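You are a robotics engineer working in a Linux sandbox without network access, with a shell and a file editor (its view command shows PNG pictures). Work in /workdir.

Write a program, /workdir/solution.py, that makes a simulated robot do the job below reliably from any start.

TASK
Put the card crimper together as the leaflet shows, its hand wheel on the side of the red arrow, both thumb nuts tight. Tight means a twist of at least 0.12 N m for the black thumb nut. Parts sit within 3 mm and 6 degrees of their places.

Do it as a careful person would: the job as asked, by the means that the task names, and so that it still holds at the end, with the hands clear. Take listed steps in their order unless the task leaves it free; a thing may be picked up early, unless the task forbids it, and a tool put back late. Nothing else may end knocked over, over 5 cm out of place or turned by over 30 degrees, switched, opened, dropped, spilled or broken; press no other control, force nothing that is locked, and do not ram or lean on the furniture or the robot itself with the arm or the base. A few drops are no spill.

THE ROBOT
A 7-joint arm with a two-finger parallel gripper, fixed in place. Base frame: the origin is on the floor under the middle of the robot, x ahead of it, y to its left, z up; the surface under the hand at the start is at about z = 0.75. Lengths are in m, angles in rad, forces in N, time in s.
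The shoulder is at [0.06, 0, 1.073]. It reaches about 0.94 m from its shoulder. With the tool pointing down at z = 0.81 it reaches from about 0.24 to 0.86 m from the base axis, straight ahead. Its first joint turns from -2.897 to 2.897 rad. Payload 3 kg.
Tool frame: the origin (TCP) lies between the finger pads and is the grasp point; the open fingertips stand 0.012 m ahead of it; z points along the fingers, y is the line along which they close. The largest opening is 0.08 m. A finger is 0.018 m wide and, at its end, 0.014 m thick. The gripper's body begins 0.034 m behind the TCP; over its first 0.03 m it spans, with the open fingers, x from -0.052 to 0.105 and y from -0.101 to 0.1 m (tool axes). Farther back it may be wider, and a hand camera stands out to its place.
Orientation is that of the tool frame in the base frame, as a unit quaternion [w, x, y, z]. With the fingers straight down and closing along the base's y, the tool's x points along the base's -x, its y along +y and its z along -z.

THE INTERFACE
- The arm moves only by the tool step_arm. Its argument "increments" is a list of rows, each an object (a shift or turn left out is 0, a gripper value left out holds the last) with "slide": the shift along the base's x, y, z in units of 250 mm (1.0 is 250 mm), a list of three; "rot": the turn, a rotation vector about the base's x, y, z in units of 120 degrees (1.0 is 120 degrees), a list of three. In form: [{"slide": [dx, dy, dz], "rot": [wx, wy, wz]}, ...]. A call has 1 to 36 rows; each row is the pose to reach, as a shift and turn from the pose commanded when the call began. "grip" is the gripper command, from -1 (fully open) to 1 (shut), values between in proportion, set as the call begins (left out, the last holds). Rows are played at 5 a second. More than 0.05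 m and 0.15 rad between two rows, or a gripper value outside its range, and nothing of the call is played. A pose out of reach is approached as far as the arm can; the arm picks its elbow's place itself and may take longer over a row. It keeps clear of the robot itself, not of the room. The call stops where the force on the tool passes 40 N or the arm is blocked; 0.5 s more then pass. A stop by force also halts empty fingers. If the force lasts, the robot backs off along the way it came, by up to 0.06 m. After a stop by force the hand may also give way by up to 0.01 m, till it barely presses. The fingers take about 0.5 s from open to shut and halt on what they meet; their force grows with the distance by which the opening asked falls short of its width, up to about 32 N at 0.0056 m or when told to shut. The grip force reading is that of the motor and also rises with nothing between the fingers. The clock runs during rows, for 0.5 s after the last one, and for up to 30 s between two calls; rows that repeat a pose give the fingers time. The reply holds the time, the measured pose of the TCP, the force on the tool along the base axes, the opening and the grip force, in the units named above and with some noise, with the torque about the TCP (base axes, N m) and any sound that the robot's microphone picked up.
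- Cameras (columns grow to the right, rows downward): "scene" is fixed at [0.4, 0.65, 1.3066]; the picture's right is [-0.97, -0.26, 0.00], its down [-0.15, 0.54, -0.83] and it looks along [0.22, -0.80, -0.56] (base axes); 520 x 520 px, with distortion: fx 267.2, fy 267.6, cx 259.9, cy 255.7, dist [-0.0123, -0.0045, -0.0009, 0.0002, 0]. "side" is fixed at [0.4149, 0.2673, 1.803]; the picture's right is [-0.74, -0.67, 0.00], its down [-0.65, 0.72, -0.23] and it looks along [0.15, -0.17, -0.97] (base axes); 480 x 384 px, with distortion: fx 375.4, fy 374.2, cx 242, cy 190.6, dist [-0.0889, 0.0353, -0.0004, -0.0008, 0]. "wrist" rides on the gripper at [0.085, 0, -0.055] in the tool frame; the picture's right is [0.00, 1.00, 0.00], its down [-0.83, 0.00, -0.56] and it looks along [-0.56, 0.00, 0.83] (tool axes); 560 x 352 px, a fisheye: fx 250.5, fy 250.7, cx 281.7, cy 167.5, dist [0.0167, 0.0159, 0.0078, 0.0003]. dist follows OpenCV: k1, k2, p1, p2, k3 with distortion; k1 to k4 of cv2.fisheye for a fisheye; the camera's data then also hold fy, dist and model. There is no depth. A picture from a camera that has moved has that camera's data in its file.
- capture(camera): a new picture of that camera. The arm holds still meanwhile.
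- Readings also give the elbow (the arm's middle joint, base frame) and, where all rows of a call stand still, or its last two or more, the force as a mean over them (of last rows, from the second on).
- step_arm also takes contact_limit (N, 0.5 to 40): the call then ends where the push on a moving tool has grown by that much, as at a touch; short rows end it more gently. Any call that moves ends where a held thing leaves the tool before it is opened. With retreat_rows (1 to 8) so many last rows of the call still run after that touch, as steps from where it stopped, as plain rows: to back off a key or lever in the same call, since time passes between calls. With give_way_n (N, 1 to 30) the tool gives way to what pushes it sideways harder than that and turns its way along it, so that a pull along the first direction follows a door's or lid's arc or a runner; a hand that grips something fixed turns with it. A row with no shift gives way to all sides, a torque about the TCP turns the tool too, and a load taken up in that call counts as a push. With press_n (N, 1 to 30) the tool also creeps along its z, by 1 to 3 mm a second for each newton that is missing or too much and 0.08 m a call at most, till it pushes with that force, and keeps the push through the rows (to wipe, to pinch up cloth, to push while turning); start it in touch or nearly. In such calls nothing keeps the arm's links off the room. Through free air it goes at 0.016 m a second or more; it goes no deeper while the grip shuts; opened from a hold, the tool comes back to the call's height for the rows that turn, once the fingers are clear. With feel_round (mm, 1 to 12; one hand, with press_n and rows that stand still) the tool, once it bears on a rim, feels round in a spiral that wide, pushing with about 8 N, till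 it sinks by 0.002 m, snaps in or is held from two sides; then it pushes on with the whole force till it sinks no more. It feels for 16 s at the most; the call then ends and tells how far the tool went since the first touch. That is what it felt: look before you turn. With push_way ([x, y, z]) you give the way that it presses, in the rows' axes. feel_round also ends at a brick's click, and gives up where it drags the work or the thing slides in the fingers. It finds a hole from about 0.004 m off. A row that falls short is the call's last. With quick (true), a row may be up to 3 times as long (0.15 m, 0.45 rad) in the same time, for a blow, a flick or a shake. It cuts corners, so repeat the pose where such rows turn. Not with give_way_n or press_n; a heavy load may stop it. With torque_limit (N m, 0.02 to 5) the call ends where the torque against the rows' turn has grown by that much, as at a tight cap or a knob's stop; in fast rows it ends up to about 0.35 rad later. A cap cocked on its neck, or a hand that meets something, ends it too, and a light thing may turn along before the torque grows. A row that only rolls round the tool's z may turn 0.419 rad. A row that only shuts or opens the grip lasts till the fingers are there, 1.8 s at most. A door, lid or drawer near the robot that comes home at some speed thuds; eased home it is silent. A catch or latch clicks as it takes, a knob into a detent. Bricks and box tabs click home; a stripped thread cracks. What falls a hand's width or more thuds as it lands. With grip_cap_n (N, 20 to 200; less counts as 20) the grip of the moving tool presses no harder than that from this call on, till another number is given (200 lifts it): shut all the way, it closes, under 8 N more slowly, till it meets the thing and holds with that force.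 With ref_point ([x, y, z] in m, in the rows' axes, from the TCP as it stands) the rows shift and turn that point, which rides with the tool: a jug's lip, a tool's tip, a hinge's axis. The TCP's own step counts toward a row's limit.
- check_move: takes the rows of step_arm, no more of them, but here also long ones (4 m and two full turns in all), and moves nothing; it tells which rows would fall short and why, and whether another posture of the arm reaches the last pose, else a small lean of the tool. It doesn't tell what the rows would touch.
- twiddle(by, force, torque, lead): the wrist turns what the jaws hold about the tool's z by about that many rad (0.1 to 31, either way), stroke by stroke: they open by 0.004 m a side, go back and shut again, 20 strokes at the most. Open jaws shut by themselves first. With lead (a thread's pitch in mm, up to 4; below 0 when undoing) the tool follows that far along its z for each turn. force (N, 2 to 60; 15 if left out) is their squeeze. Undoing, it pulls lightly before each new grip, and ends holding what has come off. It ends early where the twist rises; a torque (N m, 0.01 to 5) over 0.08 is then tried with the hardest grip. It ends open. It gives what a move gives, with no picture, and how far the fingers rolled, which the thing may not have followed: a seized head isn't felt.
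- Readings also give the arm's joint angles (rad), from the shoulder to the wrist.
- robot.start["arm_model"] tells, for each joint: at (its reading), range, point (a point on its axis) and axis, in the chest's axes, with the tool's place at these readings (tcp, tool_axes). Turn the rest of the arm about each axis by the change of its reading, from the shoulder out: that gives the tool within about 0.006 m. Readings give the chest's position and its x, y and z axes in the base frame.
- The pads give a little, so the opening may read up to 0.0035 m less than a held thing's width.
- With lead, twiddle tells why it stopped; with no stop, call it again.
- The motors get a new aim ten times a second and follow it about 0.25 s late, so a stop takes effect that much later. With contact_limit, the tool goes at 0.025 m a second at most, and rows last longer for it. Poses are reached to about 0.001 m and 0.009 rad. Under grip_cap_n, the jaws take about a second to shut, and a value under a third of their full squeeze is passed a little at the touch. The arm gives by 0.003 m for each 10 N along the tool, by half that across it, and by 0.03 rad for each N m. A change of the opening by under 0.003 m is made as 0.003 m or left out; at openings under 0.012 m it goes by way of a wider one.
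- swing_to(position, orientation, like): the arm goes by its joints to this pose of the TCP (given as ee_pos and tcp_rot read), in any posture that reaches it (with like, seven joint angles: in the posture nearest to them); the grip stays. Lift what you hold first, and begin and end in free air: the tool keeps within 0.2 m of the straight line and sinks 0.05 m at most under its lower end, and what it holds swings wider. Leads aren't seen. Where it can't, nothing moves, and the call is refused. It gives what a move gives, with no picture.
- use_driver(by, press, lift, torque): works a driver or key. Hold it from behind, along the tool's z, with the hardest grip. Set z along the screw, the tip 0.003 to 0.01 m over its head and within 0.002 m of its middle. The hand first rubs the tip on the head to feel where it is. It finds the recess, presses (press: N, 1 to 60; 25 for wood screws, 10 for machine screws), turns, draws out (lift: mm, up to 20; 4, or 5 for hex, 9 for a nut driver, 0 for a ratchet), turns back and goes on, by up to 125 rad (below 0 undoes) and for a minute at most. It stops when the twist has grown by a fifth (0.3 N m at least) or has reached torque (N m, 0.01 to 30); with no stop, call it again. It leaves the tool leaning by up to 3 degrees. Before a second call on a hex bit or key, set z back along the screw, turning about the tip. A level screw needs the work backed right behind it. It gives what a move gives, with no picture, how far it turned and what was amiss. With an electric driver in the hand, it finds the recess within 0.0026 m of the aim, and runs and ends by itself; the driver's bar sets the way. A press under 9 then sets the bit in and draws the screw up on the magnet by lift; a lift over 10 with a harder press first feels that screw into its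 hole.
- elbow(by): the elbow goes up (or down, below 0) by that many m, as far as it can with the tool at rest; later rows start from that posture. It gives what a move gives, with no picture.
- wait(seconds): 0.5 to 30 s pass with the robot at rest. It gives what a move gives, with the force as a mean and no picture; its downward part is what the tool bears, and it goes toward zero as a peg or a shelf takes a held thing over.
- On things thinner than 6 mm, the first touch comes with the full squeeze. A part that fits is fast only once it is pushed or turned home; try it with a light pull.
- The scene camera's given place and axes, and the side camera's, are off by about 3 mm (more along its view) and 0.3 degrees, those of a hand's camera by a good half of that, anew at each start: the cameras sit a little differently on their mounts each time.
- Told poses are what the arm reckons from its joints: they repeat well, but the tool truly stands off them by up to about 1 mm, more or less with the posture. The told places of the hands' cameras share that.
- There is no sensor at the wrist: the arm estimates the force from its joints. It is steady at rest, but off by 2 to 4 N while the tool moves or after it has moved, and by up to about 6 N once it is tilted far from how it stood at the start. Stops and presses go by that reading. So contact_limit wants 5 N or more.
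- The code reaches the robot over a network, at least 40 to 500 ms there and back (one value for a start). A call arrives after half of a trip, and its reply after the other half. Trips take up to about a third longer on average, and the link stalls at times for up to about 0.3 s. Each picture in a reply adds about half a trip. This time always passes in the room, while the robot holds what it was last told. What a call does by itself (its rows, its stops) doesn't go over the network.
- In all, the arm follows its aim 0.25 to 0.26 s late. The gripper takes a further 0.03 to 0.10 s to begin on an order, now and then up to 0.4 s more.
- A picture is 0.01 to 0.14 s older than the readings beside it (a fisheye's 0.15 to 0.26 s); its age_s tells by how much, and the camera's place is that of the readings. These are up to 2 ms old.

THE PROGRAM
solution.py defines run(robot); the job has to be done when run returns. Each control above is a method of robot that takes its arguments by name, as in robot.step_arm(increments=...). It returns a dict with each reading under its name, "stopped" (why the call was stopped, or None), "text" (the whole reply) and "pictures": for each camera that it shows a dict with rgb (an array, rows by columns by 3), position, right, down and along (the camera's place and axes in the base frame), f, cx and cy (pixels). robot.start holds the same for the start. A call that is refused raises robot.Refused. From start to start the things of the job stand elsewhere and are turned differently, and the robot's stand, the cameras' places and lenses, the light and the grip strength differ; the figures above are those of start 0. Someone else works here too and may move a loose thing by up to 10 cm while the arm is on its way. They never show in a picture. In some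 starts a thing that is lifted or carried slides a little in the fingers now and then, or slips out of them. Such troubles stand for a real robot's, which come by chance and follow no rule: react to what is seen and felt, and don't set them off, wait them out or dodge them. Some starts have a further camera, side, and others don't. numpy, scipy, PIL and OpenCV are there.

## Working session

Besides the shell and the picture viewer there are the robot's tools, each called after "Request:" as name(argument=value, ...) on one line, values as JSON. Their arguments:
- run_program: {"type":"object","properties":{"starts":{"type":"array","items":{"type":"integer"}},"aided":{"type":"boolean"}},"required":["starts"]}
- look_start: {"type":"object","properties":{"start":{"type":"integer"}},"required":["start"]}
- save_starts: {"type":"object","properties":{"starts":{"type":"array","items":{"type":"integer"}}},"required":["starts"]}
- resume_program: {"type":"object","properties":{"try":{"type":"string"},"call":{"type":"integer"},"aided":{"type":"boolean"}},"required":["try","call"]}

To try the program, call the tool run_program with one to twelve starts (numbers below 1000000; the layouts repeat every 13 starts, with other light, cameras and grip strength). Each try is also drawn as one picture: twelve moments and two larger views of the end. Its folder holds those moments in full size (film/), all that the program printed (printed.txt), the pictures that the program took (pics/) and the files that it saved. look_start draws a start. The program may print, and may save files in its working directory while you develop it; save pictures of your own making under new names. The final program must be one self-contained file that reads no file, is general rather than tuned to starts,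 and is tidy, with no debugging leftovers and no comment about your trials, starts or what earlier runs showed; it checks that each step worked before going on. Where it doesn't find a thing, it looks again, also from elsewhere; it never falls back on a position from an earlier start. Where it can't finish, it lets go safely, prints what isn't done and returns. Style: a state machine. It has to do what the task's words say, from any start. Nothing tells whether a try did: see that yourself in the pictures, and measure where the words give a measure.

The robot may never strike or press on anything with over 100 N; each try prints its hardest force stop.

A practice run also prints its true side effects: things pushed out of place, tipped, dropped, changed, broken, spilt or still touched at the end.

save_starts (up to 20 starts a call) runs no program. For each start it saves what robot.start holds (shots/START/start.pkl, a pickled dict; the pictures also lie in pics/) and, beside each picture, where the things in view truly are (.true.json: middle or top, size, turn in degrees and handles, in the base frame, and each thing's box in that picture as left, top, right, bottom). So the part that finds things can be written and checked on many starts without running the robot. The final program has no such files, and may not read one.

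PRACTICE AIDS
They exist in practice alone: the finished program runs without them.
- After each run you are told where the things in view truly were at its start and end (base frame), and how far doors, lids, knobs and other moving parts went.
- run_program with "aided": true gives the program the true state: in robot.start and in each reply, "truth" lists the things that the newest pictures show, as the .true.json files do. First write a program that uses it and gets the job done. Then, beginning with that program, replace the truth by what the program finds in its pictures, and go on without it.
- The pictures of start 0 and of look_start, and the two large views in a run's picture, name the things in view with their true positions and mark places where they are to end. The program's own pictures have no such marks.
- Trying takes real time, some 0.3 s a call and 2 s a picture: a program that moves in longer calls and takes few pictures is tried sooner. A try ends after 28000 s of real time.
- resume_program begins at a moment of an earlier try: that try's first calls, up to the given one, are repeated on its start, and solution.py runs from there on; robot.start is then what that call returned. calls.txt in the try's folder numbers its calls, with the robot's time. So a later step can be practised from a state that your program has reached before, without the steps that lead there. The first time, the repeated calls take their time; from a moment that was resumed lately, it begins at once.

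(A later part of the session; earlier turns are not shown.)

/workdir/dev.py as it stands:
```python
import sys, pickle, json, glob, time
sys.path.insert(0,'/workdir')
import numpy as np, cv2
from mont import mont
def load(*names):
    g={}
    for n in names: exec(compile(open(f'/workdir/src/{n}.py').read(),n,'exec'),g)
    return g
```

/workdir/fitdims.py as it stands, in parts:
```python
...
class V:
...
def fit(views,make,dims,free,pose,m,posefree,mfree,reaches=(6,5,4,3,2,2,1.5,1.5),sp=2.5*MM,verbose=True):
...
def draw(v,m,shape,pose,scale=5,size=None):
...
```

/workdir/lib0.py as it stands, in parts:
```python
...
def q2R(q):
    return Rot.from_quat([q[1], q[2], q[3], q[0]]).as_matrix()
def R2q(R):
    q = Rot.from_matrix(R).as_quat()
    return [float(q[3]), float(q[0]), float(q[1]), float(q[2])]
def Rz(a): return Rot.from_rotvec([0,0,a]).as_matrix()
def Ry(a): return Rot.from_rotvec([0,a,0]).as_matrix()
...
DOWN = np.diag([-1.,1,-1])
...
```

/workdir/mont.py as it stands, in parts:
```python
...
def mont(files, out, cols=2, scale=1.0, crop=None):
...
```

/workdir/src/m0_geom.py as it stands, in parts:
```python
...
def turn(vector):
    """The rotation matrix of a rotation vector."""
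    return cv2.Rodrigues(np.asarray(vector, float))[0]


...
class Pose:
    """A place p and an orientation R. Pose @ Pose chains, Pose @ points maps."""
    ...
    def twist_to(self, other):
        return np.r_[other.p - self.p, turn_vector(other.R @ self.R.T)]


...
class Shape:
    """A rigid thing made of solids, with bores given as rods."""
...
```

View /workdir/v/a.png

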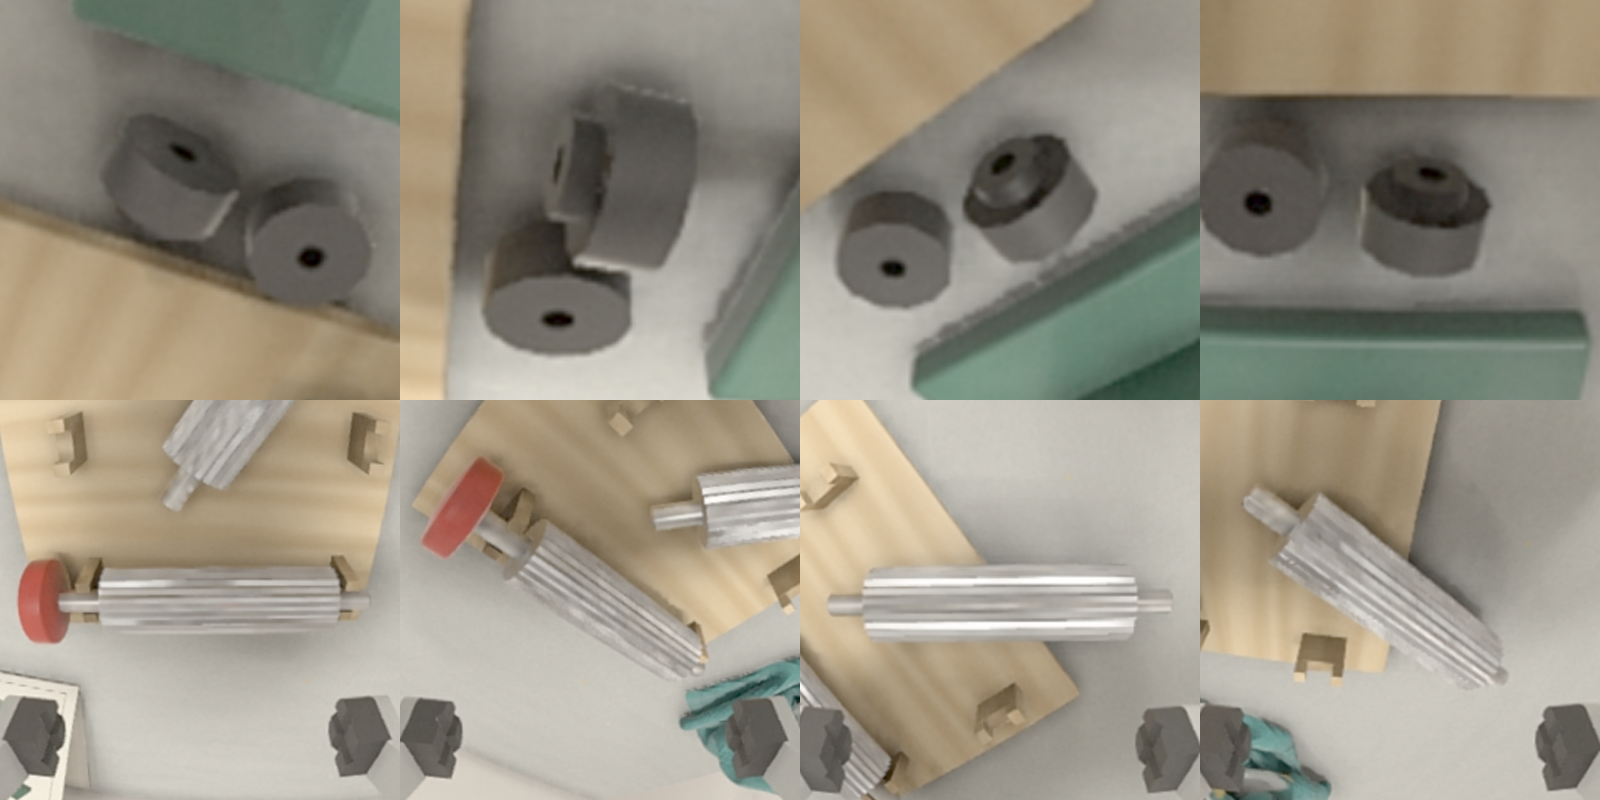

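```bash
cd /workdir; cat > fit4.py <<'EOF'
from fitdims import *
L=pickle.load(open('runs/007_start3/log.pkl','rb')); views=[V(e) for e in L]
def relocal(vs,make,d,pose,m,dof=[0,1,2,3,4,5],reaches=(3,2,1.5)):
    for v in vs:
        _,p,_=fit([v],make,d,[],pose,m,dof,[],reaches=reaches,verbose=False)
        C=pose@p.inv; v.told=C@v.told; v.tool=C@v.tool
def nut(d,sp):
    so=[rod(2,(d['z1'],8.5),d['r']),rod(2,(-d['z0'],d['z1']),d['rc'])]; bo=[rod(2,(-d['z0'],8.5),3)]
    return Shape(so,sp,bo) if sp else (so,bo)
def plain(d,sp):
    so=[rod(0,(-d['b'],d['b']),d['r']),rod(0,(d['b'],d['a']),d['ra']),rod(0,(-d['b'],-d['a']),d['ra'])]
    return Shape(so,sp) if sp else (so,[])
def wheel(d,sp):
    so=[rod(0,(-d['b'],d['b']),d['r']),rod(0,(d['b'],d['w0']),d['ra']),rod(0,(-d['b'],-d['a']),d['ra']),rod(0,(d['w0'],d['w1']),d['rw'])]
    return Shape(so,sp) if sp else (so,[])
m=np.zeros(6)
dn=dict(z1=-3.5,r=13.6,z0=8.5,rc=8); pn=Pose([0.684,0.052,0.7585]); vs=[views[k] for k in (0,1,3,4,5,6)]
dn,pn,m=fit(vs,nut,dn,[],pn,m,[0,1,2],[0,1],sp=1.5*MM)
relocal(vs,nut,dn,pn,m,[0,1])
p2=Pose([0.648,0.056,0.7635],turn(Z*-9*DEG)@turn(X*-90*DEG))
dn,p2,m=fit(vs,nut,dn,[],p2,m,[0,1,2,3,5],[],sp=1.5*MM)
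dn,p2,m=fit(vs,nut,dn,list(dn),p2,m,[0,1,2,3,5],[],sp=1.5*MM,reaches=(3,2,2,1.5))
dp=dict(b=60.5,r=17.5,a=84,ra=6); pp=Pose([0.598,0.476,0.776],turn(Z*155*DEG))
v2=views[15:]
dp,pp,_=fit(v2,plain,dp,[],pp,m,[0,1,5],[],reaches=(3,2,2))
for it in range(2):
    dp,pp,_=fit(v2,plain,dp,list(dp),pp,m,[0,1,2,5],[],reaches=(3,2,2,1.5)); relocal(v2,plain,dp,pp,m,[0,1],(2,1.5))
dw=dict(b=60.5,r=17.5,a=84,ra=6,w0=90,w1=106,rw=24); a=-80*DEG; pw=Pose(np.array([0.721,0.463,0.785])-0.011*np.array([np.cos(a),np.sin(a),0]),turn(Z*a))
v3=views[10:15]
dw,pw,_=fit(v3,wheel,dw,[],pw,m,[0,1,5],[],reaches=(3,2,2))
for it in range(2):
    dw,pw,_=fit(v3,wheel,dw,list(dw),pw,m,[0,1,2,5],[],reaches=(3,2,2,1.5)); relocal(v3,wheel,dw,pw,m,[0,1],(2,1.5))
mont([draw(vs[k],m,nut(dn,1.5*MM),p2) for k in (2,4)]+[draw(v2[k],m,plain(dp,2.5*MM),pp) for k in (2,3)]+[draw(v3[k],m,wheel(dw,2.5*MM),pw) for k in (0,2)],'v/a.png',3)
EOF
python3 fit4.py
```

```text
{}
pose [0.6835 0.0526 0.7599] 0.0 [0. 0. 1.] mount [1.62 0.49 0.   0.   0.   0.  ] mad 0.323 712
{}
pose [0.6479 0.0571 0.7643] -9.13 [0.159 0.987 0.006] mount [1.62 0.49 0.   0.   0.   0.  ] mad 0.324 864
{'z1': -3.68, 'r': 13.3, 'z0': 8.61, 'rc': 8.0}
pose [0.6478 0.0572 0.7644] -8.96 [ 0.156  0.988 -0.001] mount [1.62 0.49 0.   0.   0.   0.  ] mad 0.285 847
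{}
pose [0.5972 0.4773 0.776 ] 154.66 [0. 0. 1.] mount [1.62 0.49 0.   0.   0.   0.  ] mad 0.824 1153
{'b': 61.04, 'r': 18.07, 'a': 83.55, 'ra': 5.92}
pose [0.5974 0.4775 0.7767] 154.58 [0. 0. 1.] mount [1.62 0.49 0.   0.   0.   0.  ] mad 0.381 1142
{'b': 61.01, 'r': 18.08, 'a': 83.59, 'ra': 5.95}
pose [0.5974 0.4775 0.7766] 154.57 [0. 0. 1.] mount [1.62 0.49 0.   0.   0.   0.  ] mad 0.317 1138
{}
pose [0.7191 0.474  0.785 ] -80.51 [0. 0. 1.] mount [1.62 0.49 0.   0.   0.   0.  ] mad 0.782 1310
{'b': 61.26, 'r': 17.96, 'a': 83.56, 'ra': 5.93, 'w0': 90.86, 'w1': 103.58, 'rw': 23.4}
pose [0.7188 0.4746 0.7859] -80.48 [0. 0. 1.] mount [1.62 0.49 0.   0.   0.   0.  ] mad 0.323 1337
{'b': 61.25, 'r': 17.92, 'a': 83.57, 'ra': 5.88, 'w0': 90.82, 'w1': 103.58, 'rw': 23.39}
pose [0.7188 0.4745 0.7859] -80.47 [0. 0. 1.] mount [1.62 0.49 0.   0.   0.   0.  ] mad 0.305 1342
```

View /workdir/v/a.png

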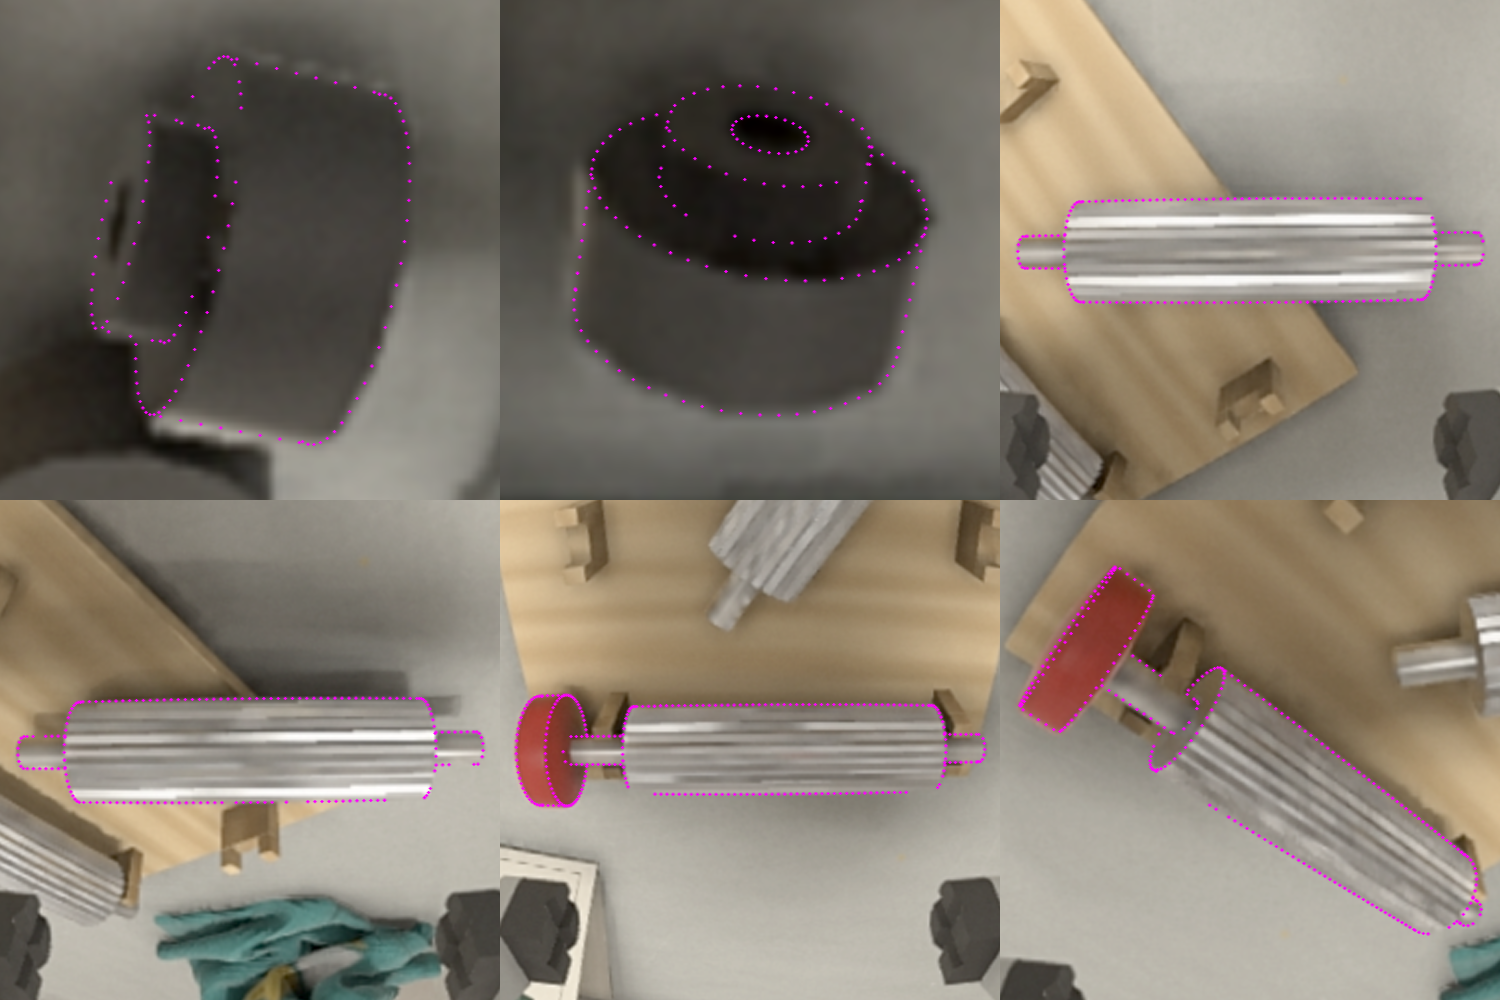

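```bash
cd /workdir
python3 -c "
import pickle,numpy as np
for i in range(13):
    d=pickle.load(open(f'shots/{i}/start.pkl','rb'))
    p=d['pictures']; w=p['wrist']
    print(i,p['scene']['position'],p['side']['position'],w['f'],w['cx'],w['cy'],w['dist'],np.round(w['position']-d['ee_pos'],4),w['rgb'][20:100,200:360].reshape(-1,3).mean(0).round())
"
cat lib0.py > solution.py; cat >> solution.py <<'EOF'

def run(robot):
    D = np.radians
    np.set_printoptions(precision=2,suppress=True,linewidth=200)
    def show(tag,r,p,R):
        print(tag,r['t'],'err',(np.array(r['ee_pos'])-p)*1e3,Rot.from_matrix(q2R(r['tcp_rot'])@R.T).as_rotvec()*1e3,r['wrist_force'],r['ft_torque'])
    for p,R,like in [([0.6,0.3,1.05],Rz(D(150))@DOWN,[0.45,0.3,0,1.7,0,1.1,-2.2]),([0.5,-0.3,1.05],Rz(D(-120))@Ry(D(-30))@DOWN,[-0.5,0.3,0,1.9,0,1.0,1.5]),([0.65,0.1,1.0],DOWN,[0.15,0.3,0,1.9,0,1.0,0.15])]:
        r=robot.swing_to(position=p,orientation=R2q(R),like=like); print(r['text'] if p[0]==0.6 else r['joint angles']); show('swing',r,p,R)
        r=robot.wait(seconds=0.5); show('wait',r,p,R)
    p=np.array(p)
    def step(d,w=(0,0,0),n=1,**kw):
        return robot.step_arm(increments=[dict(slide=[float(x)*k/n/0.25 for x in d],rot=[float(x)*k/n/D(120) for x in w]) for k in range(1,n+1)],**kw)
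    for d in [(0,0,-0.03),(0.0003,0,0),(0.0003,0,0),(0.0003,0,0),(-0.0003,0,0),(-0.0003,0,0),(-0.0003,0,0),(-0.0003,0,0),(0,0.0003,0),(0,0.0003,0),(0,0.0003,0),(0,-0.0003,0),(0,-0.0003,0),(0,-0.0003,0),(0,0,-0.002),(0,0,-0.002),(0,0,-0.01),(0,0,0.01),(0,0,-0.01)]:
        r=step(d); p=p+d; show(str(d),r,p,R)
    for w in [0.003,0.003,0.003,0.003,-0.003,-0.003,-0.003,-0.003,-0.003]:
        r=step((0,0,0),(0,0,w)); R=Rz(w)@R; show('rz %g'%w,r,p,R)
    r=robot.wait(seconds=2); show('wait',r,p,R)
    r=step((0,0,-0.02),n=4,contact_limit=6); p=p+(0,0,-0.02); show('cl',r,p,R)
    print(robot.check_move(increments=[dict(slide=[1.2,0,0])]))
EOF
```

```text
0 [0.4    0.65   1.3066] [0.4149 0.2673 1.803 ] 250.5 281.7 167.5 [0.0167 0.0159 0.0078 0.0003] [-0.0859  0.0003  0.055 ] [118. 109. 100.]
1 [ 0.22   -0.5     1.4665] [ 0.1476 -0.3265  1.7723] 250.5 281.7 167.5 [0.0167 0.0159 0.0078 0.0003] [-0.0854  0.0014  0.0543] [146. 138. 127.]
2 [ 0.4    -0.5     1.4655] [ 0.3349 -0.1493  1.8046] 250.5 281.7 167.5 [0.0167 0.0159 0.0078 0.0003] [-0.085  -0.0011  0.0544] [155. 152. 138.]
3 [ 0.05   -0.5     1.3065] [0.3041 0.1589 1.767 ] 250.5 281.7 167.5 [0.0167 0.0159 0.0078 0.0003] [-0.0854  0.0007  0.0544] [150. 145. 133.]
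4 [0.4    0.65   1.4665] [0.6077 0.2208 1.7694] 250.5 281.7 167.5 [0.0167 0.0159 0.0078 0.0003] [-0.0838 -0.0002  0.0547] [80. 85. 78.]
5 [0.22   0.65   1.3066] [0.3195 0.3473 1.7706] 250.5 281.7 167.5 [0.0167 0.0159 0.0078 0.0003] [-0.084   0.0002  0.0547] [196. 185. 171.]
6 [0.05   0.5    1.4665] [ 0.3539 -0.1679  1.8086] 250.5 281.7 167.5 [0.0167 0.0159 0.0078 0.0003] [-0.0854 -0.001   0.0546] [173. 169. 157.]
7 [0.05   0.65   1.3065] [0.3507 0.238  1.8366] 250.5 281.7 167.5 [0.0167 0.0159 0.0078 0.0003] [-0.0846 -0.0008  0.0546] [144. 137. 127.]
8 [0.22   0.65   1.3066] [0.2647 0.1047 1.7708] 250.5 281.7 167.5 [0.0167 0.0159 0.0078 0.0003] [-0.0842 -0.0001  0.0547] [155. 155. 147.]
9 [0.22   0.5    1.4665] [ 0.7496 -0.2021  1.7689] 250.5 281.7 167.5 [0.0167 0.0159 0.0078 0.0003] [-0.0846  0.0006  0.0546] [170. 155. 134.]
10 [ 0.4    -0.5     1.4665] [0.4031 0.195  1.8173] 250.5 281.7 167.5 [0.0167 0.0159 0.0078 0.0003] [-0.0846  0.0007  0.0545] [122. 118. 104.]
11 [0.05   0.5    1.3066] [ 0.322  -0.0347  1.8155] 250.5 281.7 167.5 [0.0167 0.0159 0.0078 0.0003] [-0.0848 -0.0008  0.0547] [148. 138. 126.]
12 [0.4    0.65   1.4665] [0.0813 0.3621 1.8041] 250.5 281.7 167.5 [0.0167 0.0159 0.0078 0.0003] [-0.0862  0.0004  0.0552] [132. 129. 117.]
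```

Request:
run_program(starts=[6])

```text
start 6: the program ran to its end; ended at 44 s after 37 calls; force stops 0; side effects: none; picture: runs/008_start6/film.png
truly, at the start (base frame, m): crimper frame middle [0.57, 0.005, 0.82], turned -15.0 degrees; hand wheel roller middle [0.725, 0.233, 0.785], turned -96.0 degrees; plain roller middle [0.642, 0.252, 0.785], turned -96.0 degrees; brass pressure block middle [0.701, -0.151, 0.765], turned 1.0 degrees; brass pressure block middle [0.645, -0.309, 0.773], turned 18.0 degrees; crimper bridge middle [0.712, -0.312, 0.771], turned -111.0 degrees; black thumb nut middle [0.662, -0.203, 0.766], turned -111.0 degrees; black thumb nut middle [0.574, -0.312, 0.76], turned 139.0 degrees
truly, at the end (base frame, m): crimper frame middle [0.57, 0.005, 0.82], turned -15.0 degrees; hand wheel roller middle [0.725, 0.233, 0.785], turned -96.0 degrees; plain roller middle [0.642, 0.252, 0.785], turned -96.0 degrees; brass pressure block middle [0.701, -0.151, 0.765], turned 1.0 degrees; brass pressure block middle [0.645, -0.309, 0.773], turned 18.0 degrees; crimper bridge middle [0.712, -0.312, 0.771], turned -111.0 degrees; black thumb nut middle [0.662, -0.203, 0.766], turned -111.0 degrees; black thumb nut middle [0.574, -0.312, 0.76], turned 139.0 degrees; roller cradle middle [0.683, 0.238, 0.769], turned -96.0 degrees; crimper leaflet middle [0.915, -0.039, 0.883], turned -92.0 degrees; bridge board middle [0.674, -0.298, 0.758], turned -111.0 degrees
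3, 0, 0) 21.8 err [ 0.5  0.3 -0.4] [0. 0. 0.] [-2.9, -1.3, -0.1] [0.14, -0.21, 0.22]
(-0.0003, 0, 0) 22.6 err [ 0.1 -0.4 -0.4] [0. 0. 0.] [-2.4, -1.3, 1.5] [0.11, -0.12, 0.02]
(-0.0003, 0, 0) 23.4 err [ 0.4 -0.3 -0.3] [0. 0. 0.] [-2.4, -1.2, 1.5] [0.12, -0.13, 0.02]
(0, 0.0003, 0) 24.2 err [-0.4  0.1 -0.4] [0. 0. 0.] [-2.2, -2.3, 0.6] [0.06, -0.2, 0.02]
(0, 0.0003, 0) 25.1 err [-0.3 -0.4 -0.4] [0. 0. 0.] [-2.1, -2.4, 0.7] [0.09, -0.2, 0.04]
(0, 0.0003, 0) 25.9 err [ 0.3  0.2 -0.6] [0. 0. 0.] [-1.0, -2.9, 0.3] [0.2, -0.01, -0.01]
(0, -0.0003, 0) 26.7 err [ 0.3  0.4 -0.6] [0. 0. 0.] [-1.0, -2.9, 0.3] [0.2, -0.01, -0.02]
(0, -0.0003, 0) 27.5 err [-0.5 -0.1 -0.4] [0. 0. 0.] [-2.3, -2.7, 0.3] [0.21, -0.04, 0.08]
(0, -0.0003, 0) 28.3 err [-0.4  0.2 -0.4] [0. 0. 0.] [-2.2, -2.7, 0.3] [0.2, -0.04, 0.06]
(0, 0, -0.002) 29.1 err [-0.2  0.1  0.4] [0. 0. 0.] [-2.2, -1.8, 1.0] [0.06, -0.18, -0.06]
(0, 0, -0.002) 29.9 err [-0.2  0.2  0.1] [0. 0. 0.] [-3.5, -1.6, 2.2] [0.08, -0.32, 0.05]
(0, 0, -0.01) 30.7 err [0.  0.4 0.3] [0. 0. 0.] [-0.3, -0.4, 2.0] [-0.08, 0.0, 0.12]
(0, 0, 0.01) 31.5 err [-0.3  0.3  0. ] [ 0. -2.  0.] [-1.4, 0.1, -0.3] [-0.08, 0.03, 0.02]
(0, 0, -0.01) 32.3 err [0.  0.2 0.4] [0. 0. 0.] [-1.5, -1.9, 2.1] [0.19, -0.19, 0.01]
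rz 0.003 33.1 err [-0.1  0.2  0.4] [ 0.  0. -3.] [-1.6, -1.8, 2.0] [0.2, -0.22, -0.01]
rz 0.003 33.9 err [-0.1  0.2  0.4] [0. 0. 2.] [-1.8, -2.1, 1.3] [0.23, -0.13, 0.03]
rz 0.003 34.7 err [-0.1  0.3  0.4] [ 0.  0. -1.] [-1.6, -2.1, 1.2] [0.23, -0.11, 0.04]
rz 0.003 35.5 err [-0.1  0.2  0.4] [ 0.  0. -4.] [-1.7, -2.1, 1.1] [0.23, -0.14, 0.03]
rz -0.003 36.3 err [-0.1  0.2  0.4] [ 0.  0. -1.] [-1.8, -2.1, 1.2] [0.23, -0.14, 0.02]
rz -0.003 37.1 err [-0.1  0.2  0.4] [0. 0. 2.] [-1.8, -2.2, 1.2] [0.23, -0.15, 0.03]
rz -0.003 37.9 err [-0.1  0.2  0.4] [0. 0. 5.] [-1.8, -2.1, 1.1] [0.23, -0.14, 0.02]
rz -0.003 38.7 err [-0.1  0.2  0.4] [ 0.  0. -0.] [-2.8, -1.3, 1.1] [0.1, -0.19, 0.06]
rz -0.003 39.5 err [-0.1  0.2  0.4] [0. 0. 3.] [-2.9, -1.1, 1.1] [0.1, -0.18, 0.06]
wait 42.1 err [-0.1  0.2  0.4] [0. 0. 3.] [-2.9, -1.1, 1.1] [0.08, -0.17, 0.06]
cl 43.5 err [ 0.5  0.3 -0.1] [0. 0. 3.] [-1.3, -2.3, 2.4] [0.13, -0.07, 0.33]
{'stopped': None, 'text': 'would fall short: row 1 (row 1: the arm is stretched; short by 0.092 m and 0.0 rad; no clear posture reaches the last pose from here)', 'would fall short': 'row 1 (row 1: the arm is stretched; short by 0.092 m and 0.0 rad; no clear posture reaches the last pose from here)', 'pictures': {}}
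```

```bash
cd /workdir; cat $(ls -d runs/* | tail -1)/printed.txt | head -32
```

```text
t: 3.5
ee_pos: [0.6011, 0.2989, 1.0507]
tcp_rot: [-0.002, 0.966, -0.258, 0.002]
wrist_force: [0.1, -1.3, 2.1]
ft_torque: [0.08, -0.1, -0.03]
finger_gap: 0.08
gripper_force: 0.0
joint angles: [0.407, 0.225, 0.106, 1.829, -0.024, 1.084, -2.098]
elbow: [0.1949, 0.068, 1.363]
chest position: [-0.0, 0.0, 1.0732]
chest axes: [[1.0, 0.0, 0.0], [0.0, 1.0, 0.0], [0.0, 0.0, 1.0]]
swing 3.5 err [ 1.1 -1.1  0.7] [ 2.83 -4.9   1.62] [0.1, -1.3, 2.1] [0.08, -0.1, -0.03]
wait 4.6 err [ 1.  -1.1  0.5] [ 1.41 -2.45  1.62] [0.1, -1.5, 2.0] [0.1, -0.1, -0.04]
[0.094, 0.01, -0.541, 2.145, -0.586, 1.112, 1.948]
swing 11.6 err [-0.2 -0.1  0.3] [-0.26  2.07  0.16] [-3.1, -1.0, 0.9] [0.0, -0.34, 0.2]
wait 12.7 err [-0.2 -0.2  0.3] [-0.26  2.07  0.16] [-3.1, -1.1, 0.8] [-0.02, -0.33, 0.18]
[0.251, 0.225, -0.086, 1.967, 0.017, 0.955, 0.157]
swing 15.9 err [0.1 1.2 0. ] [-6.  2.  0.] [-2.9, -0.9, 1.7] [0.14, -0.32, 0.09]
wait 17.0 err [0.1 0.8 0.1] [-4.  0. -2.] [-2.9, -0.9, 1.7] [0.14, -0.35, 0.09]
(0, 0, -0.03) 17.8 err [-0.1  0.2  0.8] [0. 0. 0.] [-0.9, -0.7, 3.3] [-0.02, -0.14, 0.12]
(0.0003, 0, 0) 18.6 err [-0.6  0.2  0.4] [0. 0. 0.] [-2.1, -1.6, 3.5] [0.06, -0.28, 0.21]
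(0.0003, 0, 0) 19.4 err [ 0.3  0.2 -0.2] [0. 0. 0.] [-2.2, -1.7, 0.0] [0.14, -0.09, 0.13]
(0.0003, 0, 0) 20.2 err [-0.1  0.3 -0.4] [0. 0. 0.] [-2.8, -1.3, -0.1] [0.13, -0.21, 0.22]
(-0.0003, 0, 0) 21.0 err [ 0.2  0.3 -0.4] [0. 0. 0.] [-2.8, -1.3, 0.0] [0.16, -0.2, 0.21]
(-0.0003, 0, 0) 21.8 err [ 0.5  0.3 -0.4] [0. 0. 0.] [-2.9, -1.3, -0.1] [0.14, -0.21, 0.22]
(-0.0003, 0, 0) 22.6 err [ 0.1 -0.4 -0.4] [0. 0. 0.] [-2.4, -1.3, 1.5] [0.11, -0.12, 0.02]
(-0.0003, 0, 0) 23.4 err [ 0.4 -0.3 -0.3] [0. 0. 0.] [-2.4, -1.2, 1.5] [0.12, -0.13, 0.02]
(0, 0.0003, 0) 24.2 err [-0.4  0.1 -0.4] [0. 0. 0.] [-2.2, -2.3, 0.6] [0.06, -0.2, 0.02]
(0, 0.0003, 0) 25.1 err [-0.3 -0.4 -0.4] [0. 0. 0.] [-2.1, -2.4, 0.7] [0.09, -0.2, 0.04]
(0, 0.0003, 0) 25.9 err [ 0.3  0.2 -0.6] [0. 0. 0.] [-1.0, -2.9, 0.3] [0.2, -0.01, -0.01]
(0, -0.0003, 0) 26.7 err [ 0.3  0.4 -0.6] [0. 0. 0.] [-1.0, -2.9, 0.3] [0.2, -0.01, -0.02]
(0, -0.0003, 0) 27.5 err [-0.5 -0.1 -0.4] [0. 0. 0.] [-2.3, -2.7, 0.3] [0.21, -0.04, 0.08]
```

```bash
cd /workdir; python3 -c "
from fitdims import *
np.set_printoptions(precision=2,suppress=True,linewidth=200)
for f in ['runs/005_start4/log.pkl','runs/007_start3/log.pkl']:
    L=pickle.load(open(f,'rb'))
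    M0=Pose([0.085,0,-0.055],np.array([[0,1,0],[-0.8266,0,-0.5629],[-0.5629,0,0.8266]]).T)
    T=np.array([M0.twist_to(V(e).tool.inv@V(e).told) for e in L])*1e3
    print(T.mean(0),T.std(0))
ims=[]
for i in range(13):
    im=cv2.imread(f'shots/{i}/pics/000_wrist.png')
    ims.append(np.hstack([im[220:295,135:200],im[220:295,360:425]]))
mont(ims[:12],'v/a.png',4,3)
"
```

```text
[-0.21 -0.03  0.46  0.07  0.71 -0.61] [0.66 0.86 0.21 1.35 1.13 0.7 ]
[-0.18  0.46  0.31 -0.34  1.57 -0.44] [0.59 0.5  0.1  1.21 1.13 0.84]
```

View /workdir/v/a.png

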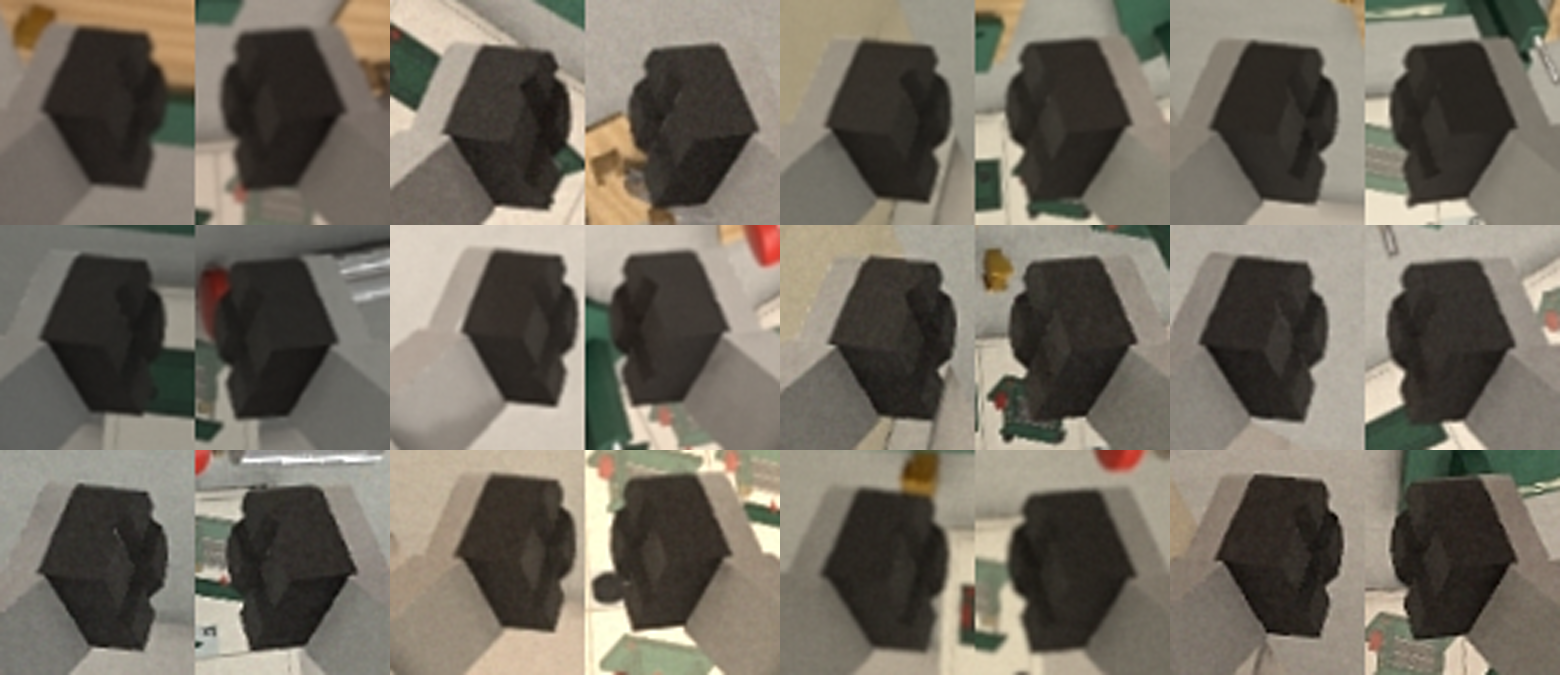

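```bash
cd /workdir; python3 -c "
from fitdims import *
np.set_printoptions(precision=2,suppress=True,linewidth=200)
M0=Pose([0.085,0,-0.055],np.array([[0,1,0],[-0.8266,0,-0.5629],[-0.5629,0,0.8266]]).T)
for f in ['runs/005_start4/log.pkl','runs/007_start3/log.pkl']:
    L=pickle.load(open(f,'rb'))
    for e in L[:24:(1 if '005' in f else 3)]:
        v=V(e); t=v.told@M0.inv
        print(v.tool.twist_to(t)*1e3, np.round(e['j'],1))
"
```

```text
[ 1.02  0.16 -0.81  2.12 -1.07  1.12] [ 0.6  0.2 -0.5  2.3 -0.   0.8  2.1]
[ 1.28  0.31 -0.47  1.85 -0.71  0.91] [ 0.4  0.1 -0.5  2.3  0.5  0.9  1. ]
[ 0.8   0.34 -0.57  2.83 -0.35 -0.34] [ 0.5 -0.1 -0.4  2.5 -0.3  0.6  1.3]
[ 0.92  0.44 -0.49  2.28 -0.69  0.26] [ 0.5 -0.1 -0.5  2.5 -0.   0.7  0.2]
[ 0.79  0.26 -0.46  2.25 -0.75  1.92] [ 0.5  0.1 -0.4  2.2 -0.1  1.  -0.4]
[ 1.34  0.56 -0.49 -0.05 -0.25  0.17] [ 0.3  0.1 -0.4  2.4  0.3  0.7 -1.8]
[ 1.36  0.11 -0.28 -0.03 -0.67  1.49] [ 0.5  0.1 -0.4  2.3 -0.4  0.9 -1. ]
[ 1.2   0.1  -0.72  0.63 -2.76  0.61] [ 0.3  0.1 -0.3  2.3  0.1  0.8 -2.3]
[ 1.23  0.27 -0.83 -0.53 -2.23  0.91] [ 0.2  0.1 -0.2  2.3  0.   0.7 -3. ]
[ 1.18  0.16 -0.64  3.14 -0.44  1.33] [-1.8  0.4  1.6  2.6 -0.9  0.3 -2.9]
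[ 1.16  0.39 -0.64  1.76 -1.68  0.82] [-2.1  0.3  2.   2.8 -0.9  0.4 -2.2]
[ 1.17  0.18 -0.5   0.93 -2.64 -0.34] [-1.9  0.2  2.   2.6 -0.4  0.6 -1.8]
[ 1.07 -0.07 -0.41  1.02 -0.49  0.98] [-2.   0.1  2.   2.6 -0.3  0.6 -1.1]
[ 1.13  0.24 -0.32  0.09 -0.14 -0.11] [-1.9  0.   2.   2.5 -0.1  0.7 -0.5]
[ 1.1  -0.01 -0.23  0.56  0.18  0.67] [-1.9 -0.   1.9  2.5  0.   0.7  0.2]
[ 1.17  0.08 -0.53  0.56  0.21  1.05] [-1.9  0.1  1.9  2.5 -0.   0.7  1. ]
[ 1.18  0.11 -0.46  1.56 -0.74  0.79] [-2.1  0.1  2.   2.6 -0.1  0.6  1.8]
[ 1.28  0.02 -0.63  2.23 -0.15  0.1 ] [-2.3 -0.5  2.2  2.1  0.6  0.8  1.3]
[ 1.18  0.24 -0.49  1.48  1.12  0.09] [-2.4 -0.5  2.3  2.   0.5  0.9  0.6]
[ 1.06  0.2  -0.47  2.29 -0.38  1.07] [-2.4 -0.6  2.3  1.8  0.5  1.2 -0.2]
[ 1.    0.   -0.45  0.05 -2.23  1.85] [-2.4 -0.5  2.3  2.   0.4  0.9 -0.8]
[ 0.9   0.06 -0.32  0.11 -0.54  0.64] [-2.4 -0.4  2.4  2.1  0.3  0.8 -1.6]
[ 1.2  -0.06 -0.45  0.18 -3.15  0.15] [-2.4 -0.4  2.4  2.2  0.3  0.7 -2.4]
[ 1.14 -0.24 -0.62  1.19 -0.35  0.88] [-2.4 -0.3  2.4  2.2  0.3  0.6 -3.2]
[-0.52  0.85 -0.19 -0.37  0.21  1.24] [ 0.2  0.4 -0.1  2.   0.2  0.7  1.2]
[-0.02  1.02 -0.55 -1.14  3.5   1.37] [-0.   0.5  0.1  2.2 -0.1  0.2  0. ]
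[-0.45  0.76 -0.55 -2.05  0.31  0.75] [-0.5  0.5  0.6  2.  -0.5  0.7 -2. ]
[-0.04  0.71 -0.41 -0.55  0.78 -0.97] [-0.2  0.5  0.2  2.  -0.1  1.   0.1]
[-0.28  0.87 -0.39 -0.49  0.73  0.96] [ 0.2  0.9  0.5  1.4 -0.4  0.8 -0.1]
[-0.64  0.62 -0.26  0.62  1.53  0.5 ] [ 0.5  0.7  0.3  1.5 -0.3  0.9  1.4]
[-0.32  0.66 -0.36 -2.53  1.3   0.45] [ 0.1  0.7  0.6  1.9 -0.5  0.5 -0.1]
```

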